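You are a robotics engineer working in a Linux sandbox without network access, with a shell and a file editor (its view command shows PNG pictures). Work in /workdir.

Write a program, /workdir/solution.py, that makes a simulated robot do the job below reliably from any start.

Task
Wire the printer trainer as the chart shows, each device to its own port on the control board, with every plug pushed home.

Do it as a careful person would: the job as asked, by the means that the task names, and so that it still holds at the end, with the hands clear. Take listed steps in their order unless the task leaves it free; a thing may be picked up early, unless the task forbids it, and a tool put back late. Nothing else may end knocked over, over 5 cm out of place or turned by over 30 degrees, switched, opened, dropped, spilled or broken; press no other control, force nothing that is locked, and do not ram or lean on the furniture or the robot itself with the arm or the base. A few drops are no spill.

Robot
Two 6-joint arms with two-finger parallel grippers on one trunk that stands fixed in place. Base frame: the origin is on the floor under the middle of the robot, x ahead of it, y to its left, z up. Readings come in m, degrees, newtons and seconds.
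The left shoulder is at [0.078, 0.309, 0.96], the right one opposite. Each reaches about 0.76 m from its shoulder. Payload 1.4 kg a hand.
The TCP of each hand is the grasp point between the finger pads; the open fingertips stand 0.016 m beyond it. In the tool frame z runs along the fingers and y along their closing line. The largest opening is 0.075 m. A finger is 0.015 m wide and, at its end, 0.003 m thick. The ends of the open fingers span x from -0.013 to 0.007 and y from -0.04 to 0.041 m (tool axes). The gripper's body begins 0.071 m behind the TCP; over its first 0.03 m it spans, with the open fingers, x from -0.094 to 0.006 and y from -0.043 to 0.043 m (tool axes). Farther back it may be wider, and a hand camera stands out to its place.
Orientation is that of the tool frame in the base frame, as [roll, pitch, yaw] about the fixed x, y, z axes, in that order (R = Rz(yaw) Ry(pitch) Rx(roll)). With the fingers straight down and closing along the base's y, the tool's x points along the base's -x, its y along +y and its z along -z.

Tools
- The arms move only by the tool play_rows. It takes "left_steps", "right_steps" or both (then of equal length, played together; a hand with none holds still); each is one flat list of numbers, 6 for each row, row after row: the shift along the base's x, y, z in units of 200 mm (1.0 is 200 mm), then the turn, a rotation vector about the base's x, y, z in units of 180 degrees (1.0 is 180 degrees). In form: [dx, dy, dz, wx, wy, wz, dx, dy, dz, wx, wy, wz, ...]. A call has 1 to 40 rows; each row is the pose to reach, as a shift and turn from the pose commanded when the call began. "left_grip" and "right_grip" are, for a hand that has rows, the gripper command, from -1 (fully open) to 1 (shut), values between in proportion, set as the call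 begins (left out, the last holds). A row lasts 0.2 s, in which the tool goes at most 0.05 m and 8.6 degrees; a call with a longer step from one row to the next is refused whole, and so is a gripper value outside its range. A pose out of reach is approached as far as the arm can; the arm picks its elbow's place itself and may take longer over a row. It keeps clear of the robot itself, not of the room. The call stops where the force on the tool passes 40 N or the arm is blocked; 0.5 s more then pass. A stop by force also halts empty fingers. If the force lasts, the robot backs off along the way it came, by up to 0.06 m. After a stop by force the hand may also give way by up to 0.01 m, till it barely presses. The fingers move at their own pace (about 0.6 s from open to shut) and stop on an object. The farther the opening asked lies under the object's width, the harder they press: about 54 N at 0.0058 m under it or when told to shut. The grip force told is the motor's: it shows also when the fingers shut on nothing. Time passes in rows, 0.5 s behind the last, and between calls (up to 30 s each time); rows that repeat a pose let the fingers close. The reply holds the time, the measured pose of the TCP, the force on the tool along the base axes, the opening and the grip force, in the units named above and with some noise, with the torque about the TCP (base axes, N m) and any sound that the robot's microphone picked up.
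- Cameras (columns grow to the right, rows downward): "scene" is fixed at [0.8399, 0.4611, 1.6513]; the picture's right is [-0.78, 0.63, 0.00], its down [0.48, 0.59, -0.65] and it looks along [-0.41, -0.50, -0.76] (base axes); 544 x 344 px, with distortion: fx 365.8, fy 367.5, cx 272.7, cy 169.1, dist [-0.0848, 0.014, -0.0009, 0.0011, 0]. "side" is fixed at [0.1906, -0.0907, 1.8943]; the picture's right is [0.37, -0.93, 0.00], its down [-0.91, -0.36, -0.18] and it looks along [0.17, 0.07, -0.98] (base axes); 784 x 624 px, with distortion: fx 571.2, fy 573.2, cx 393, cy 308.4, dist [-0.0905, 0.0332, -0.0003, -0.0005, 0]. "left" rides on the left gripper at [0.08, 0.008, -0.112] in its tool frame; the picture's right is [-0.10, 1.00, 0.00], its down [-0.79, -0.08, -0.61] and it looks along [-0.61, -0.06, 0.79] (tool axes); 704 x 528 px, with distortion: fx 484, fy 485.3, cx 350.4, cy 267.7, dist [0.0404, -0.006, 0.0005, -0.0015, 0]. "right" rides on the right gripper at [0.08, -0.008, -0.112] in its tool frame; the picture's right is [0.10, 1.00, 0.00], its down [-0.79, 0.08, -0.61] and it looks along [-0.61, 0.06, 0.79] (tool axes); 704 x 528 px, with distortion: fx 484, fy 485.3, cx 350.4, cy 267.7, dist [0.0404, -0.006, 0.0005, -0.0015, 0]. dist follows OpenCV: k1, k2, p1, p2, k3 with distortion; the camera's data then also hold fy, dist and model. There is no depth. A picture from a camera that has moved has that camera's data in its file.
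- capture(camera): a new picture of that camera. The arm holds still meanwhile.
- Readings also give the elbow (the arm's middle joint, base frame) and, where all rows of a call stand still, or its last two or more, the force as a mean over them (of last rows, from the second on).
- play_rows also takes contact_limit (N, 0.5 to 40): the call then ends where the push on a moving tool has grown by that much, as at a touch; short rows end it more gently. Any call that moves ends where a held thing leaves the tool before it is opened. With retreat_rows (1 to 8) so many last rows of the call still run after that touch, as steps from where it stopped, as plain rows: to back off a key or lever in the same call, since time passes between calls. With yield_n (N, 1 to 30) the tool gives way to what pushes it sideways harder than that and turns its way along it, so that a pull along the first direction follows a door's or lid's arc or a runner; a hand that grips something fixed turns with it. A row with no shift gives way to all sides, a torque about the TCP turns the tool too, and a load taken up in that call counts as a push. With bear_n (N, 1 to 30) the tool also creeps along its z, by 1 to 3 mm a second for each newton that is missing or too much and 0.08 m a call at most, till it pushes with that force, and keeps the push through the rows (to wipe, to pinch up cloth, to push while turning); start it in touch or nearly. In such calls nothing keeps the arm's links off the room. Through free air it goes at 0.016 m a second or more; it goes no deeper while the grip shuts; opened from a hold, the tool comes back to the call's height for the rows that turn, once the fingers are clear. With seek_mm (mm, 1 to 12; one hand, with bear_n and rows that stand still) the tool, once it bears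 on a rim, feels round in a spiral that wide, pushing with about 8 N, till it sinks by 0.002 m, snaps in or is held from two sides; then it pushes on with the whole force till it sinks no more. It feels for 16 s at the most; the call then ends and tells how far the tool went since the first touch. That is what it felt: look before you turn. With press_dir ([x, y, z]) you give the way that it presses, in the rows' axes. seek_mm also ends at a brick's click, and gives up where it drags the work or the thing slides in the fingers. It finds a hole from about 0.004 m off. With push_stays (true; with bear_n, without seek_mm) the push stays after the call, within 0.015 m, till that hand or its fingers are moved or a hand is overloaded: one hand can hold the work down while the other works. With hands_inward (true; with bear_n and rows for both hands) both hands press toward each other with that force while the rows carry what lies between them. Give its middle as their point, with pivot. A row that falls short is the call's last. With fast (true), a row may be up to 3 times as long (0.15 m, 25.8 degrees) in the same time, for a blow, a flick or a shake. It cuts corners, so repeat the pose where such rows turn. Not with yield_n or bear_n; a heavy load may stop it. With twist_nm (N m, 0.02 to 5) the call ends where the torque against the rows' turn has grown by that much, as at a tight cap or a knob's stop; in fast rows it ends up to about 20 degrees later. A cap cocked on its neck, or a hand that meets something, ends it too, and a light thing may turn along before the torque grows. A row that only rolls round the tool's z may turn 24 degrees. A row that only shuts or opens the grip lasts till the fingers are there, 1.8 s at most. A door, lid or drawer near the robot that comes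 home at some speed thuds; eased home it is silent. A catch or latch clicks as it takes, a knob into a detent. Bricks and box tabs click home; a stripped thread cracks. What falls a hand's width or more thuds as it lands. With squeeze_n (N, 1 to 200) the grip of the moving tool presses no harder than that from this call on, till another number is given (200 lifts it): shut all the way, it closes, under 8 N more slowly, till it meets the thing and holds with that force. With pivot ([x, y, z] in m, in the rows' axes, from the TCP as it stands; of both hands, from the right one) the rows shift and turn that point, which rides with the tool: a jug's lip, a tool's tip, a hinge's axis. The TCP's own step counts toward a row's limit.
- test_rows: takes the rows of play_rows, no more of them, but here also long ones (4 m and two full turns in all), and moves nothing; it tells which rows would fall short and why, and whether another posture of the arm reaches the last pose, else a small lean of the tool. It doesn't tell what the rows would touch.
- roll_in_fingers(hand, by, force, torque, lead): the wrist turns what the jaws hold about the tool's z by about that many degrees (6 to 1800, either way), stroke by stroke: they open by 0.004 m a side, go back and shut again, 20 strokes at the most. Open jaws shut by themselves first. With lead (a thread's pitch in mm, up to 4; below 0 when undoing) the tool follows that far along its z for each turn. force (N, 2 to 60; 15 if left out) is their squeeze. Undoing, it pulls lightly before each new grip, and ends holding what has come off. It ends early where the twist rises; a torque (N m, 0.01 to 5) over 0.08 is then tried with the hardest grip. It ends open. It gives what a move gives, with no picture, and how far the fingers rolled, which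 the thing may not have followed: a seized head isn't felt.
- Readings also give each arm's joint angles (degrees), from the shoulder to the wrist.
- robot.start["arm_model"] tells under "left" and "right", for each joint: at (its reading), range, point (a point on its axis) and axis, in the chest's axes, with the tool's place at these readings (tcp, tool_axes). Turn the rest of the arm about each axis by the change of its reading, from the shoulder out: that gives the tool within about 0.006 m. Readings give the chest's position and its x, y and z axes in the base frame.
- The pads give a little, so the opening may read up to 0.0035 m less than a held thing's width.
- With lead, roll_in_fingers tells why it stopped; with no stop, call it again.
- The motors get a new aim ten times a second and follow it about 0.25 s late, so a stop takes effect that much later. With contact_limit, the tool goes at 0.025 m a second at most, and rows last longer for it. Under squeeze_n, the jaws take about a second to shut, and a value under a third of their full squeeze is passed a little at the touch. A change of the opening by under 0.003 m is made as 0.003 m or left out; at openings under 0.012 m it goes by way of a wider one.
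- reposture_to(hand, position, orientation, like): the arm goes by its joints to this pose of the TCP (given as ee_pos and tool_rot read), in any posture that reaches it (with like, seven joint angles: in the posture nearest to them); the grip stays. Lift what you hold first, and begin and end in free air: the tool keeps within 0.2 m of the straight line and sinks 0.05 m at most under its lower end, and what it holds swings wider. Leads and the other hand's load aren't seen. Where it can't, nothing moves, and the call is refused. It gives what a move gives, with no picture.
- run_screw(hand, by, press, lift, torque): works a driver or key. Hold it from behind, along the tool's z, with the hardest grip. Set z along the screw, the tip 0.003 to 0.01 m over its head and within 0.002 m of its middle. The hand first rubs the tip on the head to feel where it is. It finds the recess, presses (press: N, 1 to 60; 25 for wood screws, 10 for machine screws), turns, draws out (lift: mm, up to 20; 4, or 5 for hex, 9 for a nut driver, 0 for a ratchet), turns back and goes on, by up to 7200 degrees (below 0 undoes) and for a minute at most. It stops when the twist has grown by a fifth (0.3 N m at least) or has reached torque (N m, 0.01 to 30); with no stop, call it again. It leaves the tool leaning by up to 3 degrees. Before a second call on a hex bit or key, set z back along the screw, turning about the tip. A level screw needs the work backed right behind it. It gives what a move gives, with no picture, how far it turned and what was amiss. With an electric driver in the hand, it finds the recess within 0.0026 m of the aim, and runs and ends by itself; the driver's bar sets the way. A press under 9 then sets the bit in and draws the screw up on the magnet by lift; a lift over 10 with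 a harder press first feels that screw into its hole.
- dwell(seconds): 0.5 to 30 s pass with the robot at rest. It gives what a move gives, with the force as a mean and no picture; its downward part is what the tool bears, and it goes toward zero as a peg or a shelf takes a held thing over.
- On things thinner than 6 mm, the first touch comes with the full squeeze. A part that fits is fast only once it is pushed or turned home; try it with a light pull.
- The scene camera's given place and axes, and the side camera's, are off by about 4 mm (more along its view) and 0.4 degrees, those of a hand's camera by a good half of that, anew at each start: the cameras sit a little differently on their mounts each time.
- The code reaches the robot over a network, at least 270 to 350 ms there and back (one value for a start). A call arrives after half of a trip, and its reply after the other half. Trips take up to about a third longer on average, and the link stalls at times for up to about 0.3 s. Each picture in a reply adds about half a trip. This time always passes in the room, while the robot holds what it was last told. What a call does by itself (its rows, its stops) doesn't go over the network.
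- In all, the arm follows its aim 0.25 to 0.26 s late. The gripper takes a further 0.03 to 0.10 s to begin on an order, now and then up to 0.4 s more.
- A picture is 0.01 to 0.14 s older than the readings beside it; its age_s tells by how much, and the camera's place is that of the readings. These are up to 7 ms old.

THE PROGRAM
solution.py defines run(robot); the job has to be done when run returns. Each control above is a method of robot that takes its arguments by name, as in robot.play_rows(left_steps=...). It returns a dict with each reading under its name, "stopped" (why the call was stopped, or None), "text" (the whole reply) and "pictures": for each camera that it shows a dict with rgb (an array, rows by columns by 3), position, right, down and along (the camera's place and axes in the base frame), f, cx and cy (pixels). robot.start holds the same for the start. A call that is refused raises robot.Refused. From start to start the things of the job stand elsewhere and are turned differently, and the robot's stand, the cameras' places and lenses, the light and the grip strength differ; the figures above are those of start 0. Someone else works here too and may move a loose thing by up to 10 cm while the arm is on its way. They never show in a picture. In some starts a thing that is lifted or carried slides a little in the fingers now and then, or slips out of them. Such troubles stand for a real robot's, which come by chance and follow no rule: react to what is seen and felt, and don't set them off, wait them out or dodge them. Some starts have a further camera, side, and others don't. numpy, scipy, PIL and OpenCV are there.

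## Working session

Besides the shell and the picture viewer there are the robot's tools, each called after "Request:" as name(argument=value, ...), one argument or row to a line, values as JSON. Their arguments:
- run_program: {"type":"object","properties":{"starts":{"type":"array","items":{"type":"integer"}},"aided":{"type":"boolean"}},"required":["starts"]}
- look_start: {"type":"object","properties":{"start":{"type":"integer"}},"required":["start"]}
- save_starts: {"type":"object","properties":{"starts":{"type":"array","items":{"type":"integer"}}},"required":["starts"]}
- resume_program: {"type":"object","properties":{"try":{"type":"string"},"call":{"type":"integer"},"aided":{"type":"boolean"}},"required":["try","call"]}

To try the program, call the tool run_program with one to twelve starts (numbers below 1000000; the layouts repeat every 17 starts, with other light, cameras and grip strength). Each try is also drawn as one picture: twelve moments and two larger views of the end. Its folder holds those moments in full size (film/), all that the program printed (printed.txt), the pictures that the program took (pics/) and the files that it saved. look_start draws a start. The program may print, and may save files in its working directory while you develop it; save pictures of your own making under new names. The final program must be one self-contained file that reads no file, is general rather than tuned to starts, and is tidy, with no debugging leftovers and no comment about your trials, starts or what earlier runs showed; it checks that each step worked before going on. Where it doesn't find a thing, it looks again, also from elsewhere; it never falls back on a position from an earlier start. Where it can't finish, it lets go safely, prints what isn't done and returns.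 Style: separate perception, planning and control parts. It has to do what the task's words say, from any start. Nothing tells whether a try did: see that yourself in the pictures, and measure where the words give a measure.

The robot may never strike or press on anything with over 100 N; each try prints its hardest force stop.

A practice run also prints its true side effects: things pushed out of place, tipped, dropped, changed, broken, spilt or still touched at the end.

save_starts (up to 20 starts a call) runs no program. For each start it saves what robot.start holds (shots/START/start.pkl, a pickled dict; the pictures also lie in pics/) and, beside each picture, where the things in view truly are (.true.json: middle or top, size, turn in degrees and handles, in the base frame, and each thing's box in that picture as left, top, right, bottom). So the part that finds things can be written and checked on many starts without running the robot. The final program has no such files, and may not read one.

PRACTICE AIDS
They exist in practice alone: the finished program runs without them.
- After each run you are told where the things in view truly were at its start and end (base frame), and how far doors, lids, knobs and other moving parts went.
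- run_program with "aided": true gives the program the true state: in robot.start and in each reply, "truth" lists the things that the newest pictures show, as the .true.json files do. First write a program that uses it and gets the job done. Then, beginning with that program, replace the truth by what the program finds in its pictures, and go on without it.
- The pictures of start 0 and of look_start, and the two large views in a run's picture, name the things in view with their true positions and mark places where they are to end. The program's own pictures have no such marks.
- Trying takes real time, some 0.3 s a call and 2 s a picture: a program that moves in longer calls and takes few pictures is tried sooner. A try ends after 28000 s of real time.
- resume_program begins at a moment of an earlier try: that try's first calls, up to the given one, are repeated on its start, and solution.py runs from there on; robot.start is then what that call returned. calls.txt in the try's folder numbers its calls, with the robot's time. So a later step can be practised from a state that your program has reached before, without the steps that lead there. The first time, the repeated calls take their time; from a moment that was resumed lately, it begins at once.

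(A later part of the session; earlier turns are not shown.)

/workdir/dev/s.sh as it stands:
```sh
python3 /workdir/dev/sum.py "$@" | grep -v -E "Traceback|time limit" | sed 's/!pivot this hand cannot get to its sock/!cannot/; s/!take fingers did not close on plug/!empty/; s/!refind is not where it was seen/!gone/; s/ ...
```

```bash
cd /workdir && cat src/g_task.py
```

```text
# ========================================================================================== TASK

MOST_ROUNDS = 120


def bell(points, middle, width):
    """A normal density over the table."""
    return np.exp(-0.5 * (norm((points - middle)[:, :2], axis=1) / width) ** 2) / width ** 2


def wiggle(pushes, across):
    """Forces that push down while they circle."""
    return np.outer(pushes, -UP) + across * level(np.arange(len(pushes)) * np.pi / 3)


def times_at(plug, places):
    """How many of the places are that of the plug."""
    return sum(norm(plug.middle() - place) < 12 * MM for place in places)


class Job:
    """Wires the trainer, one plug a round, with one arm at a time."""

    def __init__(self, robot):
        self.robot, self.scene = robot, Scene()
        self.arms = [Arm(robot, hand) for hand in ('right', 'left')]
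        self.arm = None  # the one at work
        self.hold = None  # what it holds
        self.sights = []  # the pictures of this round
        self.before = []  # the loose plugs as they lay when a lead was begun
        self.spent = []  # tool poses from which nothing came since the last plug went home
        self.phantoms = []  # places where a plug seemed to be and was not
        self.sought = []  # places of the plugs that were gone for since then
        self.layouts = []  # spots where the free end of this lead has been let down
        self.awkward = False  # whether this lead bends away from the robot
        self.fruitless = 0  # rounds since a plug last went home
        self.checked = False  # whether it is known which sockets hold a plug
        self.sweeps = 0

    # ------------------------------------------------------------------------------------ getting about

    def relief(self, without=None):
        return self.scene.relief([plug for plug in self.scene.loose if plug is not without])

    def room(self):
        """The working arm's room; it has less to spare than is kept when planning ahead."""
        return Room(self.arm.calibration, self.relief(), 1.5 * DEG)

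    def use(self, arm):
        if arm is not self.arm:
            self.park()
            self.arm = arm

    def park(self):
        """Draws the working arm back to its own side."""
        if self.arm is not None:
            side, room = 1 if self.arm.hand == 'left' else -1, self.room()
            postures = grid(side * np.arange(50, -21, -5), [-5], [85], [84], [90], [-20 * side]) * DEG
            free = (room.clearance(self.arm.calibration.tool(postures), FULL_OPENING) > 0) & room.arm_clear(postures)
            self.arm.travel(room.relief, postures[free.argmax()], FREE_HEIGHT, hold=0)
            self.arm = None

    def look(self):
        return self.arm.look(self.scene, self.hold)

    def view(self, spots, earlier, arms=None, facing=UP):
        """Takes the picture that tells most of these spots."""
        relief, plans = self.relief(), []
        for arm in arms or self.arms:
            posture, worth = plan_view(Room(arm.calibration, relief), arm.blank, spots, earlier, arm.q, facing)
            plans.append((worth * (1 if arm is self.arm else 0.6), arm, posture))
        worth, arm, posture = max(plans, key=lambda plan: plan[0])
        if worth == 0:
            raise Setback('no camera can be brought to bear')
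        self.use(arm)
        arm.travel(relief, posture, FREE_HEIGHT)
        if abs(arm.gap - LOOKING_GAP) > 3 * MM:
            arm.jaws(LOOKING_GAP)
        if any('pop' in other.heard for other in self.arms):
            raise Setback('a plug has come out')
        return self.look()

    def bring(self, tool):
        """Carries the held plug to a tool pose, and comes down on it from above."""
        arm = self.arm
        change = offset(tool, arm.tool())
        if norm(change[:2]) < 35 * MM and norm(change[3:]) < 30 * DEG:
            arm.rise(max(change[2], 0) + 8 * MM, hold=0)
            arm.line(shifted(tool, (max(-change[2], 0) + 8 * MM) * UP), hold=0)
        else:
            arm.travel(self.relief(), shifted(tool, 16 * MM * UP), CARRYING_HEIGHT, hold=0)
        arm.line(tool, 5 * MM)
        arm.relax()

    def crowding(self, points):
        return crowding(self.sights, points)

    # ------------------------------------------------------------------------------------ finding things

    def locate_trainer(self):
        views = [View(picture) for picture in self.robot.start['pictures'].values()]
        for arm, inward in itertools.product(self.arms, (0.3, 0.7, 1.1)):
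            if find_trainer(views) is None:
                home, side = arm.q, 1 if arm.hand == 'left' else -1
                arm.follow([np.array([-side * inward, 0, 1.3, 1.3, np.pi / 2, 0])])
                views.append(arm.capture())
                arm.follow([home])
        trainer = find_trainer(views)
        if trainer is None:
            raise Setback('the trainer was not found')
        for arm in self.arms:
            arm.calibration = Calibration(arm.kinematics, trainer, arm.mount)

    def calibrate(self, arm):
        """Looks at the trainer from several sides, so that the arm learns where it truly is."""
        spots, sights = np.array([socket.mouth + 8 * MM * UP for socket in self.scene.sockets]), []
        while arm.calibration.pictures < 4:
            if len(sights) == 10:
                raise Setback(f'the {arm.hand} camera does not make out the trainer')
            sights.append(self.view(spots, sights, [arm]))
        return [sight for sight in sights if sight.view.registered][1:]

    def locate_chart(self):
        spots, sights = grid([0.19, 0.26], np.linspace(-0.2, 0.2, 9), [0.05]), []
        scene, known = self.scene, self.scene.chart
        for _ in range(4):
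            sights.append(self.view(spots, sights, facing=-level(0.0)))
            scene.chart = find_chart(sights)
            if scene.chart is not None:
                return
            scene.chart = known

    def check_sockets(self):
        for _ in range(6):
            unseen = [socket.mouth for socket in self.scene.sockets if len(showing_best(self.sights, socket.mouth + 10 * MM * UP)) < 2]
            if unseen:
                self.sights.append(self.view(unseen + 30 * MM * UP, self.sights))
        for socket in self.scene.sockets:
            self.check_socket(socket)
        self.checked = True

    def check_socket(self, socket):
        """Sees whether a socket holds a plug and whether that is home; what is not as believed is looked at all round."""
        quality, rise = fit_seated(socket, self.sights)
        for count in range(5):
            if quality > 0.25 and rise < (1.7 if count else 1.2) * MM if socket.filled else quality < 0:
                break
            spots = Plug(socket.colour, seated(socket)).solid() + 6 * MM * UP
            self.sights.append(self.view(spots, self.sights, facing=unit(level(2.4 * count) + 0.6 * UP)))
            quality, rise = fit_seated(socket, self.sights)
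        socket.filled = quality > (0.05 if socket.filled else 0.2)
        socket.proud = socket.filled and rise > 2.2 * MM

    def note_plugs(self, colour, places, relief):
        """Finds the loose plugs of a colour in this round's pictures, and forgets those that are gone."""
        open_sockets = sum(not socket.filled and socket.colour == colour for socket in self.scene.sockets)
        plugs = find_plugs(colour, self.sights, places, relief, open_sockets)
        for plug in plugs:
            plug.quality *= 0.5 ** times_at(plug, self.phantoms)

        def settled(old):
            return (any(norm(old.middle() - plug.middle()) < 12 * MM for plug in plugs)
                    or len(showing_best(self.sights, old.middle())) > 1 and norm(places - old.middle(), axis=1).min() < 8 * MM)

        self.scene.loose = [old for old in self.scene.loose if old.colour != colour or not settled(old)] + plugs
        return plugs

    def first_survey(self):
        relief = self.scene.relief()
        places = resting_places(relief, np.array([-0.22, -0.42]), np.array([0.24, 0.42]), 22 * MM)
        for side in (1, -1):
            spots = grid(np.linspace(-0.17, 0.17, 12), side * np.linspace(0.22, 0.31, 4), [8 * MM])
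            for _ in range(3):
                self.sights.append(self.view(spots, self.sights))
        for colour in COLOURS:
            self.note_plugs(colour, places, relief)

    def prior(self, places, socket, anchor):
        """How likely each place is for the plug that goes into a socket."""
        if anchor is not None:
            return bell(places, anchor.mouth, 0.11) + 2 * bell(places, socket.mouth if anchor.free_end is None else anchor.free_end, 0.04)
        known = sorted((plug for plug in self.scene.loose if plug.colour == socket.colour),
                       key=lambda plug: norm(plug.middle() - socket.mouth))
        known = [plug for plug in known if norm(plug.middle() - known[0].middle()) < 0.2]
        return 0.15 * bell(places, 0 * UP, 0.3) + sum(
            bell(places, plug.middle(), 0.12 if times_at(plug, self.sought) else 0.03) / len(known) for plug in known)

    def search(self, socket, anchor):
        """Looks round for plugs that may go into the socket; with an anchor, for the other end of its lead.

        A lone plug that was gone for in vain does not end the search, for its lead's other end may lie better.
        """
        colour, relief, self.sights = socket.colour, self.scene.relief(), []
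        places, most = resting_places(relief, *TABLE, 45 * MM), 12
        if anchor is not None:
            places, most = places[norm(places - anchor.mouth, axis=1) < CABLE_LENGTH - 0.03], 7
        prior, votes, focus = self.prior(places, socket, anchor), np.zeros(len(places)), None
        for count in range(1, most + 1):
            spots = focus.solid() + 6 * MM * UP if focus else draw_spots(places, prior * np.exp(np.clip(4 * votes, -3, 4)))
            self.sights.append(self.view(spots, self.sights))
            votes += blob_votes(self.sights[-1], colour, places)
            if count > 1:
                plugs = self.note_plugs(colour, places, relief)
                plugs = plugs if anchor is None else self.mates(anchor, plugs, relief, count)
                sure = [plug for plug in plugs if plug.quality > (1.3 if count < 0.7 * most else 0.8)
                        and len(showing_best(self.sights, plug.middle())) > 1]
                if sure and (anchor is not None or len(sure) > 1 or not times_at(sure[0], self.sought)):
                    break
                focus = next((plug for plug in plugs if plug not in sure and focus is None), None)
        return sure

    def mates(self, anchor, plugs, relief, views):
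        """The plug that is the other end of the lead in the anchor socket, if it can be told yet.

        Where only one such lead is begun, a mistake shows when the last one is lifted: a plug is pulled out.
        """
        fills = [port.filled + device.filled for port, device in self.scene.connections if port.colour == anchor.colour]
        if not plugs or sum(fills) == 2 * len(fills) - 1:
            return plugs[:1]
        odds = mate_odds(anchor, plugs, self.before, self.sights, relief)
        best, second = np.sort(np.r_[odds, -1])[:-3:-1]
        return [plugs[odds.argmax()]] if best - second > 6.5 - 0.4 * views * (fills.count(1) == 1) and best > 1 else []

    # ------------------------------------------------------------------------------------ handling a plug

    def bias(self, tools):
        """Cost of trying again what has not worked."""
        return sum(1.5 * np.exp(-(norm(tools[:, :3, 3] - other[:3, 3], axis=1) / 0.025) ** 2
                                - (norm(tools[:, :3, :3] - other[:3, :3], axis=(1, 2)) / 0.6) ** 2) for other in self.spent)

    def choose_move(self, plugs, sockets, anchor, pullable):
        """The cheapest way for either arm to get on: (arm, plug, grasp or rake); with no plug, the pullable socket's is meant."""
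        relief, options = self.scene.relief(), []
        for colour in COLOURS:
            if plugs and colour != plugs[0].colour:
                places = [resting_places(relief, plug.middle() - 0.06, plug.middle() + 0.06, 30 * MM) for plug in plugs]
                self.note_plugs(colour, np.concatenate(places), relief)
        for plug, arm in itertools.product(plugs, self.arms):
            course = Trail(plug.frame, plug.colour, self.sights, relief, 0.22).course()
            plug.bend, course = lead_bend(plug, self.scene.loose, course) * (anchor is None), course[:21]
            grasp, raking = self.best_grasp(arm, plug, course, sockets, anchor, self.bias), relaying_cost(plug, sockets) + 4
            options.append((arm, plug, grasp))
            if anchor is None and (grasp is None or grasp.cost > raking):
                rake = plan_rake(Room(arm.calibration, self.relief(plug)), course, self.bias)
                options.append((arm, plug, rake and replace(rake, cost=raking + rake.cost)))
        if pullable is not None:
            pullable.filled = False
            relief, pullable.filled = self.relief(), True
            grasps = [plan_unplugging(Room(arm.calibration, relief, 1.5 * DEG), pullable, self.crowding, self.bias) for arm in self.arms]
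            cost = 10.5 - self.fruitless + len(self.layouts) + 3 * self.awkward
            options += [(arm, None, replace(grasp, cost=cost + 0.3 * grasp.cost)) for arm, grasp in zip(self.arms, grasps)]
        options = [option for option in options if option[2] is not None and np.isfinite(option[2].cost)]
        if not options:
            raise Setback('no hand can get at the plug' if plugs else f'no loose {sockets[0].colour} plug was found')
        return min(options, key=lambda option: option[2].cost + 0.3 * (option[0] is not self.arm)
                   + (option[1] is not None and times_at(option[1], self.sought)))

    def best_grasp(self, arm, plug, course, sockets, anchor, bias):
        """A grasp by the plug's body or, failing that, by its cable's course."""
        room, rest = Room(arm.calibration, self.relief(plug)), [sight.without([plug]) for sight in self.sights]
        outlook, best = Outlook(room, plug, sockets, anchor), None
        for cable in (None, *cable_stretches(course)):
            grasp = plan_grasp(room, plug, course, outlook, lambda points: crowding(rest, points), bias, cable)
            if grasp is not None and (best is None or grasp.cost < best.cost):
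                best = grasp
            if best is not None and best.cost < outlook.relaying + 3:
                break
        return best

    def rake(self, rake):
        arm = self.arm
        self.spent.append(rake.tools[0])
        arm.travel(self.relief(), shifted(rake.tools[0], 20 * MM * UP), FREE_HEIGHT, opening=0)
        arm.line(shifted(rake.tools[0], 4 * MM * UP), 6 * MM)
        try:
            arm.shove(rake.tools[np.r_[0, 0, 0:len(rake.tools)]], PINCH, -rake.push * UP)
            arm.line(shifted(arm.tool(), (rake.tools[-3] - rake.tools[-1])[:3, 3] + 3 * MM * UP), hold=0)
< truncated lines 280-391 >
... get the plug to its socket')
        if not self.hold.gauged and self.hold.angle < 62 * DEG:
            self.gauge(anchor)
            if self.hold.angle < angle + 5 * DEG:
                return
        cost, wall = plan_pivot(room, self.hold, angle, arm.tool()[:3, 3], socket, anchor, self.crowding, self.bias)
        if not np.isfinite(cost):
            raise Setback('there is no wall to tip the plug against')
        self.spent.append(wall.against(self.hold, self.hold.angle))
        self.bring(shifted(self.spent[-1], wall.normal * 9 * MM + 3 * MM * UP))
        self.inspect(self.look())
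        felt = self.feel(replace(wall, spot=wall.spot - min(tries, 2) * 0.8 * MM * UP))
        if felt is not None:
            arm.jaws(0, 1, 4)
            try:
                self.swivel(felt, angle - max(tries - 1, 0) * 3 * DEG)
            finally:
                arm.jaws(0)
        arm.line(shifted(arm.tool(), wall.normal * 10 * MM + 8 * MM * UP))
        self.inspect(self.look())

    def feel(self, wall):
        """Moves the plug's lip up to a wall; gives the wall as it was felt, or None if it was missed."""
        arm, hold = self.arm, self.hold
        goal, lip = wall.against(hold, hold.angle), hold.lip(hold.angle)
        apart, force = np.array([[9, 9, 5, 0, 0, 0], [0, 0, 0, 1, 2.5, 3]])
        arm.shove(shifted(goal, np.outer(apart, wall.normal) * MM), lip, np.outer(force, -wall.normal))
        apart = wall.apart(arm.tool(), hold, hold.angle)[0]
        arm.unload()
        return replace(wall, spot=wall.spot + apart * wall.normal) if abs(apart) < 9 * MM else None

    def swivel(self, wall, goal):
        """Pushes the lightly held plug's lip against the wall, stroke by stroke, till the plug is at an angle.

        Each stroke slides the lip up the wall, which helps the plug round.  The wrist is a soft spring:
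        what a stroke falls short tells how much force was missing.
        """
        arm, hold, angle, force = self.arm, self.hold, self.hold.angle, 2.2
        angles = np.arange(angle + 12 * DEG, goal - 25 * DEG, -DEG)
        lifts, pushes = np.array([[-1, -1, -1, -0.3, 0.4, 1], [0, 0, 1, 1, 1, 1]])
        high = np.clip(carry(arm.tool(), [hold.lip(angle)])[0, 2] - wall.spot[2], -2 * MM, 4 * MM) + 2 * MM
        for _ in range(10):
            steps = np.linspace(angle, max(angle - 12 * DEG, goal + 4 * DEG), 4)[[0, 0, 0, 1, 2, 3]]
            crept = 2 * MM * ramp(hold.angle - angle, 5 * DEG, 30 * DEG)  # into the fingers
            tools = shifted(wall.against(hold, steps), np.outer(lifts * wall.slide - high - crept, UP))
            arm.shove(tools, hold.lip(angle), np.outer(pushes, -force * wall.normal))
            angle = angles[abs(wall.apart(arm.tool(), hold, angles)).argmin()]
            self.hold = hold.turned(angle)
            if angle < goal + 10 * DEG:
                break
            force = np.clip(force + WRIST_RATE * 18 * MM * (angle - steps[-1]), 1, 5.5)
            over = carry(arm.tool(), [hold.lip(angle)])[0, 2] - wall.spot[2] - wall.slide + crept
            high = np.clip(high + 0.7 * (over + 1.5 * MM), -2 * MM, 7 * MM)

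    def insert(self, sockets, anchor):
        """Tries to push the plug home; gives the socket that it went into, or None if it has to be tipped anew."""
        arm, room, missed, laid = self.arm, self.room(), [], None
        most = max(SEATING_RANGE[1], plan_tipping(room, self.hold, sockets, arm.tool()[:3, 3])[2] + 8 * DEG)
        for _ in range(8):
            if not self.hold.gauged and self.hold.angle < most + 2 * DEG:
                self.gauge(anchor)
            if self.hold.angle < SEATING_RANGE[0]:
                raise Setback('the plug is tipped too far to be seen well')
            cost, socket, seat = plan_seat(room, self.hold, sockets, arm.tool()[:3, 3], missed[1:])
            if self.hold.angle > most + 4 * DEG * bool(missed) or not np.isfinite(cost):
                return None
            over = shifted(Entry(self.hold, seat).landing, 5 * MM * UP)
            if anchor is None and laid is None:
                sockets, laid = [socket], self.lay_out(socket, over)
            if len(missed) > 1 or socket.snags:
                self.sweep(seat)
            self.bring(over)
            self.inspect(self.look())
            if not self.hold.gauged:
                continue
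            entered = False
            arm.hears('snap')
            with suppress(Setback):
                entered = self.enter(socket, Entry(self.hold, seat))
                if entered:
                    self.push_home(socket)
            arm.unload()
            if arm.hears('snap'):
                socket.free_end = laid
                return socket
            missed.append(seat)
            self.hold.gauged = entered and len(missed) % 2 == 1
        raise Setback('the plug does not go in')

    def takers(self, sockets, start, sideways=False):
        """The rooms of the arms that could get a plug into one of the sockets."""
        aimed, relief = pinched(sockets[0].colour, 75 * DEG, sideways), self.relief()
        rooms = [Room(arm.calibration, relief) for arm in self.arms]
        return [room for room in rooms if np.isfinite(plan_tipping(room, aimed, sockets, start)[0])]

    def lay_out(self, port, tool):
        """Lifts the lead till its other end hangs free, and lets that down on the bare table; gives the spot."""
        arm, device = self.arm, dict(self.scene.connections)[port]
        path, spot = plan_layout(self.room(), arm.posture(tool), self.takers([device], port.mouth), device, self.layouts, self.crowding)
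        self.layouts, self.awkward = self.layouts + [spot], bool(bends_away(self.hold, tool))
        arm.travel(self.relief(), path[0], HANGING_HEIGHT, hold=5)
        arm.follow(path[1:], hold=0)
        return spot

    def sweep(self, seat):
        """Brushes the nose over a mouth, to clear it of any cable."""
        self.sweeps += 1
        ends = plan_sweep(self.room(), self.hold, seat, self.sweeps)
        if ends is not None:
            self.bring(ends[0])
            self.arm.shove(nudged(ends[0], np.outer(np.arange(1, 8) / 7, offset(ends[1], ends[0]))), PINCH, 0 * UP)

    def enter(self, socket, entry):
        """Sets the nose's corner into the mouth, draws it into the hole's corner and stands the plug up there.

        Once the nose has met one wall, the push against that is eased so that it can slide along to the other.
        """
        arm = self.arm
        landing, corner = (carry(tool, [entry.corner])[0] for tool in (entry.landing, entry.tools[0]))
        arm.lower(entry.corner, landing, 0.8 * MM, 0.3 * DEG)
        touching, shares = arm.q, np.ones(2)
        for forces in ([0, 0, 0, 1, 2, 2.7, 3], [3, 4, 4.7, 5], [5, 5, 5]):
            arm.press(touching, entry.corner, np.outer(forces, shares @ entry.ways) - 1.3 * UP)
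            off = carry(arm.tool(), [entry.corner])[0] - corner
            short = -entry.ways @ off
            self.slid = forces[-1] + (forces[0] == 5), -short, off[2]
            if short.max() < 1.3 * MM or abs(off).max() > 9 * MM:
                break
            shares = 1 - 0.7 * ramp(short.max() - short, 0, 1.5 * MM)
        if abs(off).max() > 7 * MM:
            return False
        tools = shifted(entry.tools[1:], off - np.outer(np.linspace(1, 3.5, 6), MM * UP))
        arm.shove(tools, entry.corner, np.outer(np.linspace(2.6, 1, 6), entry.ways.sum(0)) - 5 * UP)
        return abs(self.tip_from(socket)[:2]).max() < 5.5 * MM

    def tip_from(self, socket):
        return carry(self.arm.tool(), [self.hold.tip()])[0] - socket.mouth

    def push_home(self, socket):
        """Presses the plug down until it snaps; if need be once more, after letting it settle in looser fingers."""
        arm = self.arm
        if self.bear_down(socket):
            arm.play(arm.q, hold=2)
            arm.jaws(0, 1, 4)
            try:
                arm.press(arm.q, self.hold.tip(), wiggle([2] * 7, 2))
            finally:
                arm.jaws(0)
            self.bear_down(socket)

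    def bear_down(self, socket):
        """Presses ever harder with a wiggle; tells whether the plug is left stuck in the hole."""
        arm = self.arm
        touching, sunk = arm.q, self.tip_from(socket)[2]
        with suppress(Setback):  # a stop on force is as good an end of a push as any
            for pushes in ([5, 7, 8, 9, 10, 11, 12], [14, 16, 16], [18, 20, 20], [22, 24, 24], [26, 28, 28], [12, 3]):
                arm.press(touching, self.hold.tip(), wiggle(pushes, 2 * (pushes[-1] > 3)))
                off = self.tip_from(socket)
                if 'snap' in arm.heard or abs(off[:2]).max() > 4 * MM + 0.2 * MM * pushes[-1] or off[2] < sunk - 14 * MM:
                    return False
        off = self.tip_from(socket)
        return 'snap' not in arm.heard and abs(off[:2]).max() < 4.5 * MM and off[2] < max(sunk - 0.8 * MM, -1 * MM)

    def let_go(self, opening):
        self.hold = None
        self.arm.jaws(opening)
        self.arm.rise(0.035, 10 * MM, hold=0)

    def lay_down(self, sockets, anchor):
        """Lays the held plug where it can be taken well next time."""
        arm, room, hold = self.arm, self.room(), self.hold
        start = arm.tool()[:3, 3]
        tool = plan_rest(room, hold, start, self.takers(sockets, start, hold.sideways), sockets, anchor, self.crowding, self.bias)
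        if tool is not None and arm.gap > 1.5 * MM:
            self.spent.append(tool)
            with suppress(Setback):
                arm.travel(room.relief, shifted(tool, 8 * MM * UP), CARRYING_HEIGHT)
                arm.sink(11 * MM)
            arm.unload()
        self.scene.loose.append(Plug(hold.colour, arm.tool() @ hold.frame()))
        if anchor is not None:
            anchor.free_end = self.scene.loose[-1].middle()
        self.let_go(plug_width(hold.colour) + 10 * MM)
        arm.jaws(8 * MM, 10, 5)
        wedged = arm.gap > 10 * MM
        if wedged:
            with suppress(Setback):
                arm.sink(0.035)
        self.let_go(45 * MM if wedged else 18 * MM)

    # ------------------------------------------------------------------------------------ the rounds

    def free_ports(self, colour):
        return [port for port, device in self.scene.connections if port.colour == colour and not (port.filled or device.filled)]

    def next_task(self):
        """The sockets that the next plug may go into, and the socket that holds its lead's other end, if any."""
        for pair in self.scene.connections:
            for socket, other in (pair, pair[::-1]):
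                if socket.proud and socket.snags < 3:
                    return [socket], other if other.filled else None
        begun = [sorted(pair, key=lambda socket: socket.filled) for pair in self.scene.connections if pair[0].filled != pair[1].filled]
        if begun:
            empty, anchor = min(begun, key=lambda pair: pair[1].free_end is None)
            return [empty], anchor
        return next(filter(None, map(self.free_ports, COLOURS)), []), None

    def round(self, sockets, anchor):
        """Gets a plug into the hand, and pushes it home or else lays it down somewhere better.

        A plug that stands proud is pulled out and seated again.  So is the first plug of a lead whose free end
        cannot be found or reached, which lays the lead out anew.
        """
        colour, proud = sockets[0].colour, sockets[0].proud
        sockets[0].snags += proud
        if anchor is None and colour != 'black':
            self.locate_chart()
        plugs, pullable = ([], sockets[0]) if proud else (self.search(sockets[0], anchor), anchor)
        arm, plug, move = self.choose_move(plugs, sockets, anchor, pullable)
        self.fruitless += 1
        if anchor is None or plug is None:
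            self.before = [other for other in self.scene.loose if other.colour == colour and other not in plugs[:bool(anchor)]]
        else:
            anchor.free_end = plug.middle()
        if plug is not None:
            self.sought.append(plug.middle())
        self.use(arm)
        if isinstance(move, Rake):
            return self.rake(move)
        self.spent.append(move.tool)
        try:
            if plug is not None:
                taken = self.take(*self.approach(plug, move, sockets, anchor))
            elif proud:
                taken = self.unplug(pullable, move)
            else:
                sockets, anchor = self.free_ports(colour) + [pair[0] for pair in self.scene.connections if anchor in pair], None
                taken = self.unplug(pullable, move)
                if self.awkward or len(self.layouts) > 2:
                    taken, self.layouts = False, []
            for tries in range(5 * taken):
                socket = self.insert(sockets, anchor)
                if socket is not None:
                    return self.release(socket, anchor)
                self.pivot(sockets, anchor, tries)
        finally:
            if self.hold is not None:
                self.lay_down(sockets, anchor)

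    def release(self, socket, anchor):
        """Lets go of a plug that has snapped in, and sees whether it is home."""
        socket.filled, self.spent, self.sought, self.phantoms, self.fruitless = True, [], [], [], 0
        if anchor is not None:
            anchor.free_end, self.layouts = None, []
        self.let_go(max(self.arm.gap + 8 * MM, 18 * MM))
        self.sights = [self.look()]
        self.check_socket(socket)

    def prepare(self):
        self.sights = []
        for arm in self.arms:
            self.sights += self.calibrate(arm)
        self.locate_chart()
        self.check_sockets()
        self.first_survey()

    def work(self):
        self.locate_trainer()
        prepared = False
        for _ in range(MOST_ROUNDS):
            try:
                self.checked &= not any([arm.hears('pop') for arm in self.arms])
                if not prepared:
                    self.prepare()
                    prepared = True
                if not self.checked or not self.next_task()[0]:
                    self.sights = []
                    self.check_sockets()
                sockets, anchor = self.next_task()
                if not sockets:
                    return
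                self.round(sockets, anchor)
            except Setback as setback:
                print(f'Trying again, as {setback}.')

    def finish(self):
        if self.hold is not None:
            self.let_go(45 * MM)
        self.park()


def run(robot):
    job = Job(robot)
    for step in (job.work, job.finish):
        try:
            step()
        except (Setback, robot.Refused) as setback:
            print(f'Stopped, as {setback}.')
    missing = [socket.name for socket in job.scene.sockets if not socket.filled or socket.proud]
    print('Not done: no plug is home in ' + ', '.join(missing) + '.' if missing else 'All plugs are home.')
```

```bash
cd /workdir && sed -n 278,394p src/g_task.py
```

```text
            arm.shove(rake.tools[np.r_[0, 0, 0:len(rake.tools)]], PINCH, -rake.push * UP)
            arm.line(shifted(arm.tool(), (rake.tools[-3] - rake.tools[-1])[:3, 3] + 3 * MM * UP), hold=0)
        finally:
            arm.rise(0.04)

    def refind(self, plug, sight):
        """The plug in a picture from close by, where the hand may have pushed it by its cable."""
        sight = sight.without([other for other in self.scene.loose if other is not plug])
        seen, relief = realign_plug(plug, sight), self.relief(plug)
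        if seen.quality > 0.45:
            return seen
        places = resting_places(relief, plug.middle() - 0.08, plug.middle() + 0.08, 30 * MM)
        found = [other for other in find_plugs(plug.colour, [sight], places, relief, 1) if other.quality > seen.quality + 0.2]
        if not found and seen.quality < 0.2:
            self.phantoms.append(plug.middle())
            raise Setback('the plug is not where it was seen')
        return found[0] if found else seen

    def approach(self, plug, grasp, sockets, anchor):
        """Brings the open fingers just over a plug, following it if it shifts; gives the plug and its grasp."""
        arm, room, height = self.arm, Room(self.arm.calibration, self.relief(plug)), 32 * MM
        arm.travel(room.relief, grasp.above(height), FREE_HEIGHT, opening=grasp.opening)
        for _ in range(0 if grasp.by_cable else 7):
            arm.relax()
            seen, now = self.refind(plug, self.look()), arm.tool()
            self.scene.loose[self.scene.loose.index(plug)], seen.bend = seen, plug.bend
            plug, shift, turned = seen, seen.middle() - plug.middle(), not np.allclose(seen.frame[:3, :3], plug.frame[:3, :3])
            grasp.tool = shifted(grasp.tool, shift)
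            if turned or abs(shift @ now[:3, 1]) > 6 * MM or room.clearance(grasp.tool, grasp.opening) < -3 * MM:
                grasp = self.best_grasp(arm, plug, plug_tail(plug.frame)[None], sockets, anchor,
                                        lambda tools: 2 * norm(tools[:, :3, :3] - now[:3, :3], axis=(1, 2)))
                if grasp is None or norm(offset(grasp.tool, now)[3:]) > 50 * DEG:
                    raise Setback('the plug has turned away')
                height = 22 * MM
                arm.line(shifted(now, max(grasp.tool[2, 3] + height - now[2, 3], 0) * UP), hold=0, opening=grasp.opening)
            elif height < 10 * MM and norm(shift) < 6 * MM:
                return plug, grasp
            else:
                height = 6 * MM
            arm.line(grasp.above(height), 6 * MM)
        if not grasp.by_cable:
            raise Setback('the plug keeps shifting')
        arm.line(grasp.above(6 * MM), 6 * MM)
        return plug, grasp

    def take(self, plug, grasp, widest=FULL_OPENING):
        """Closes the fingers on a plug or its cable and lifts it; tells whether the hold may do for seating it."""
        arm = self.arm
        arm.lower(PINCH, carry(grasp.above(-1.5 * MM), [PINCH])[0], 1.3 * MM)
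        arm.relax()
        arm.jaws(0, 20, 6)
        least, most = (1.5 * MM, 6 * MM) if grasp.by_cable else (10 * MM, np.hypot(plug_width(plug.colour), PLUG_THICKNESS))
        if not least < arm.gap < min(most, widest):
            arm.jaws(grasp.opening)
            raise Setback('the fingers did not close on the plug')
        self.hold = replace(grasp.hold, gauged=True)
        self.scene.loose = [other for other in self.scene.loose if other is not plug]
        arm.rise(0.035, opening=0, squeeze_n=200)
        if grasp.by_cable or self.hold.angle < 0:
            return False
        self.inspect(self.look())
        return True

    def unplug(self, socket, grasp):
        """Takes a seated plug out again; fingers that stay too far apart have caught a cable with it."""
        arm = self.arm
        arm.travel(self.relief(), grasp.above(45 * MM), FREE_HEIGHT, opening=grasp.opening)
        arm.relax()
        self.look()
        arm.line(grasp.above(6 * MM), 6 * MM)
        socket.filled, socket.proud, socket.free_end, self.checked = False, False, None, False
        taken = self.take(Plug(socket.colour, seated(socket)), grasp, grasp.hold.width() + (0.6 + 0.2 * self.fruitless) * MM)
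        self.checked = arm.hears('pop')
        return taken

    def inspect(self, sight, floor=None):
        """Sees how the plug sits in the fingers."""
        arm, hold = self.arm, self.hold
        if arm.gap < PLUG_THICKNESS - 4 * MM:
            raise Setback('the plug has slipped out')
        misfits = abs(arm.gap + PAD_GIVE - np.array([plug_width(hold.colour), PLUG_THICKNESS]))
        hold, quality = fit_hold(replace(hold, sideways=misfits.argmin() == 1), sight, floor)
        self.quality = quality
        if quality < 26 or hold.angle < SEATING_RANGE[1] and misfits.min() > 1.2 * MM:
            raise Setback('the plug does not sit well in the fingers')
        self.hold = hold

    def gauge(self, anchor):
        """Sets the nose down on a bare spot, which tells how far the plug stands out of the fingers."""
        arm = self.arm
        for _ in range(3):
            tool, floor = plan_touch(self.room(), self.hold, arm.tool(), anchor, self.crowding, self.bias)
            self.spent.append(tool)
            self.bring(shifted(tool, 8 * MM * UP))
            if not (arm.sink(carry(arm.tool(), [self.hold.tip()])[0, 2] - floor + 14 * MM) or arm.sink(16 * MM)):
                raise Setback('the plug met no ground')
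            sight = self.look()
            arm.unload()
            if carry(sight.view.tool, finger_points(arm.gap, FINGERTIPS, 4))[:, 2].min() < floor + 1.5 * MM:
                raise Setback('the plug is too deep in the fingers')
            hold = self.hold
            self.inspect(sight, floor)
            if self.hold.middle[2] < FINGER[0, 0] + 8 * MM:
                return
            self.hold = replace(hold, gauged=False)  # it stood on something else
        raise Setback('the plug could not be gauged')

    def pivot(self, sockets, anchor, tries):
        """Tips the plug in the fingers by pushing its nose against a side of the trainer or of a motor."""
        arm, room = self.arm, self.room()
        cost, socket, angle = plan_tipping(room, self.hold, sockets, arm.tool()[:3, 3])
        if not np.isfinite(cost) or not angle + 5 * DEG < self.hold.angle < 108 * DEG:
            self.scene.loose = [plug for plug in self.scene.loose if norm(plug.middle() - socket.mouth) > 0.06]  # may be gone
            raise Setback('this hand cannot get the plug to its socket')
        if not self.hold.gauged and self.hold.angle < 62 * DEG:
            self.gauge(anchor)
            if self.hold.angle < angle + 5 * DEG:
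```

```bash
cd /workdir && for s in 56 57; do sh dev/s.sh 038_$s | cut -c1-220; done; tail -n 2 runs/038_*/out.txt | cut -c1-200
```

```text
## 038_start56
 chk0
36 pX+ v2 L[-116 225 7] c6 t63 Pl64>24 g22 LO61 e STOP =pX
105 XM v2 R[-185 52 11] c6 t55 Pl64>22 g24 e STOP STOP P !cannot lay
183 XM v3 L[-97 137 31] c9 t-54s !gone
194 XM v5 L UNPLUG POP@217 g20 LO101? E! g24 P !cannot lay chk0
255 pX+ v2 L[-148 187 13] c4 t68 Pl72>41 P !cannot lay
295 pX+ v2 L[-105 308 7] c8 t-83 lay
321 pX+ v2 R[-48 245 10] c6 t89 Pl87>14 g12 LO57 e =pX
381 XM v4 R[-66 101 34] c12 t-38 CABLE lay
404 XM v2 L[-25 101 28] c9 t128s P !cannot lay
431 XM v3 L[-58 164 28] c10 t-80s STOP
450 XM POP@451 !search a plug has come out chk0
468 pX+ v2 L[-135 278 7] c8 t81 Pl85?>85 Pl84>23 g21 LO102away e =pX
532 XM v6 R[-192 104 9] c7 t73 Pl77>20 g20 E! g20 e STOP STOP !gauge is too deep in fingers lay
637 XM v5 R[-17 -9 24] c4 t67 Pl72>61 P g9 e =XM
695 pY+ v2 R[-91 169 26] c4 t27s !approach keeps shifting
726 pY+ v2 R[-84 254 10] c8 t70s Pl70s>28s g27 LO16? e =pY
782 YM v7 R UNPLUG POP@806 LO63? e =pY
826 YM v7 R UNPLUG POP@851 LO25? e =pY
871 YM v7 R UNPLUG POP@895 lay
905 pY+ v2 R[-24 -128 21] c9 t80s P !pivot there is no wall to tip against lay
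932 pY+ v2 R[-38 -235 6] c4 t73 Pl76>19 g18 LO-63 e =pE
991 EXTRUDER v2 R[-160 -34 8] c6 t68 Pl74>20 g23 e =EXTRUDER
1045 pY+ v2 R[2 -95 20] c10 t-79 lay
1072 pY+ v2 R[-2 -240 9] c12 t64 Pl66>36 g28 LO106away e e g27 sw e =pZ
1182 ZM v7 R UNPLUG POP@1209 lay
1218 pY+ v2 R[-63 23 47] c9 t19 !gone
1229 pY+ v2 R[18 -136 22] c5 t70 Pl74>33 g33 LO16 e =pY
1289 YM v7 R UNPLUG POP@1313 LO65? e =pY
1332 YM v7 R UNPLUG POP@1357 g16 LO24? e =pY
1385 YM v7 R UNPLUG POP@1409 lay
1419 pY+ v2 R[-58 -22 32] c10 t104 CABLE lay
1440 pY+ v2 L[-76 173 25] c8 t-77s lay
1467 pY+ v5 R[-20 57 22] c9 t124 P !cannot POP, POP@1496 lay chk2
1544 pX v0 L UNPLUG POP@1554 sw e =pX
1577 pY+ v2 L[-52 219 7] c9 t79 !gone
1592 pY+ v2 R[-110 171 19] c10 t80 !turned
1601 pY+ v2 R[26 161 41] c11 t153 !turned
1612 pY+ v3 R[3 155 27] c9 t68s P POP@1634l74s> STOP POP@1643 lay chk0
1682 pX+ v4 R[-147 78 13] c9 t-99s lay
1709 pX+ v2 R[8 21 26] c10 t-123s lay
1736 pX+ v2 R[-140 -248 7] c4 t73 Pl76>18 g17 LO-63 e =pE
1794 EXTRUDER v2 R[-172 -52 8] c6 t75 Pl74>28 g25 e =EXTRUDER
1848 pX+ v2 R[-170 -163 13] c4 t26 g15 LO107 e =pZ
1893 ZM v5 R[-72 19 31] c11 t-73 CABLE lay
1922 ZM v2 L[-94 213 12] c10 t82s P !pivot there is no wall to tip against lay
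1949 ZM v3 R UNPLUG STOP POP@1971
1973 4995 end, cpu 710 real 7211 mem 491
## 038_start57
 chk0
36 pX+ v2 L[-67 316 6] c4 t74 Pl77>17 g19 LO185 e =pX
94 XM v2 L[-181 169 10] c7 t57 Pl60>25 g24 e STOP STOP =XM
160 pY+ v2 L[-159 230 6] c6 t74 Pl77>17 g12 LO18 e =pY
222 YM v3 R[-200 25 11] c8 t49 P g50l77>13 g12 E! g12 e g48 Pl49>83 P !cannot lay
343 YM v7 R UNPLUG !empty chk3
386 YM v7 R UNPLUG POP@412 LO135? E! g19 e =pY
446 YM v2 R UNPLUG !empty chk3
480 YM v7 R UNPLUG !empty chk3
525 YM v7 L UNPLUG POP@550 LO16? e =pY
569 YM v5 R[-141 121 22] c10 t68s P !pivot there is no wall to tip against lay
601 YM v4 R[-7 -56 25] c9 t111 P !cannot lay
631 YM v7 R UNPLUG POP@657 lay
666 pY+ v3 L[-58 166 26] c4 t62s !turned
677 pY+ v2 R[-14 8 18] c6 t95 !gone
689 pY+ v5 R[-13 9 19] c7 t90 Pt88>64 Pl68> STOP lay
747 pY+ v6 R[-92 -277 6] c10 t-104 lay
782 pY+ v2 R[-72 -182 18] c7 t72 Pl76>13 g12 LO58away e =pE
844 EXTRUDER v2 L[-150 66 12] c12 t-77 CABLE lay
869 EXTRUDER v2 L[-48 163 23] c10 t-91s lay
893 EXTRUDER v2 R[-106 162 23] c9 t76 !empty
914 EXTRUDER v2 R[-106 164 20] c9 t79 Pl95?>100 P POP@944t98?>94 Pt120>85 Pt99?>94 Pt118> POP@984 lay chk1
1030 pX v5 R UNPLUG POP@1051 lay
1060 pX+ v3 R[-71 197 31] c2 t23 g24 Pl18>17 g18 P !cannot lay
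1110 pX+ v2 L[-48 192 22] c2 t30 !gauge is too deep in fingers lay
1146 pX+ v2 R[-23 21 23] c3 t82 Pl81>25 g25 LO21 e =pY
1207 YM v4 R[-166 49 11] c9 t75s !empty
1238 YM v6 R UNPLUG POP@1261 g19 LO143? e =pY
1287 YM v7 L UNPLUG POP@1312 g21 LO60? e e g66 Pl18>21 g22 P !cannot lay
1388 pX+ v2 L[-63 179 25] c5 t50 Pl57?>59 Pl62?> !sit lay
1444 pX+ v2 L[36 202 22] c8 t46s !gone
1459 pX+ v4 L[41 196 26] c7 t99s Pt66s?>94s Pt92s?>117s P !cannot lay
1508 pX+ v3 L[-195 113 10] c10 t95s Pt90s> STOP lay
1551 pX+ v2 L[-19 222 12] c6 t68s Pt90s>81s Pt69s>54s P g53t77s>102s Pt61s> !sit lay
1641 pX+ v3 L[-15 144 28] c3 t29 LO177 e =pX
1682 XM v7 L UNPLUG !empty chk1
1724 XM v7 R UNPLUG POP@1748 lay
1757 pX+ v2 L[-39 162 25] c5 t50 !gone
1769 pX+ v7 L[-39 161 25] c4 t76 Pl74> STOP lay
1817 pX+ v2 L[-159 142 11] c8 t52s Pt77s?>78s Pt75s?>77s Pt74s>99s Pt72s>82s Pt109s>3s lay
1900 pX+ v2 L[65 235 9] c9 t-95 lay
1925 pX+ v2 L[-29 185 23] c6 t46 P !gauge is too deep in fingers lay
1958 pX+ v2 L[-89 231 9] c10 t-92 lay
1984 pX+ v2 L[-51 247 10] c5 t71 Pl72>20 g19 LO24 e =pY
2041 YM v3 L UNPLUG POP@2057 LO137?
2063 5372 end, cpu 877 real 7204 mem 379
==> runs/038_start51/out.txt <==
All plugs are home.
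2145 4764.0  end, cpu 421 real 6599 mem 376

==> runs/038_start52/out.txt <==
All plugs are home.
1774 4213.6  end, cpu 438 real 5927 mem 388

==> runs/038_start53/out.txt <==

2003 4844.1            end, cpu 694 real 7201 mem 379

==> runs/038_start55/out.txt <==
All plugs are home.
1095 2411.7  end, cpu 178 real 3673 mem 422

==> runs/038_start56/out.txt <==

1973 4995.2            end, cpu 710 real 7211 mem 491

==> runs/038_start57/out.txt <==

2063 5372.0          end, cpu 877 real 7204 mem 379

==> runs/038_start58/out.txt <==

2334 5236.6            end, cpu 418 real 7201 mem 409

==> runs/038_start59/out.txt <==

2228 4941.5        end, cpu 489 real 7201 mem 418

==> runs/038_start62/out.txt <==
All plugs are home.
1449 3193.2  end, cpu 262 real 5114 mem 408

==> runs/038_start63/out.txt <==

2274 5235.9        end, cpu 513 real 7201 mem 425

==> runs/038_start65/out.txt <==
All plugs are home.
1852 4186.7  end, cpu 373 real 5915 mem 408

==> runs/038_start67/out.txt <==
All plugs are home.
1335 3000.7  end, cpu 253 real 4418 mem 378
```

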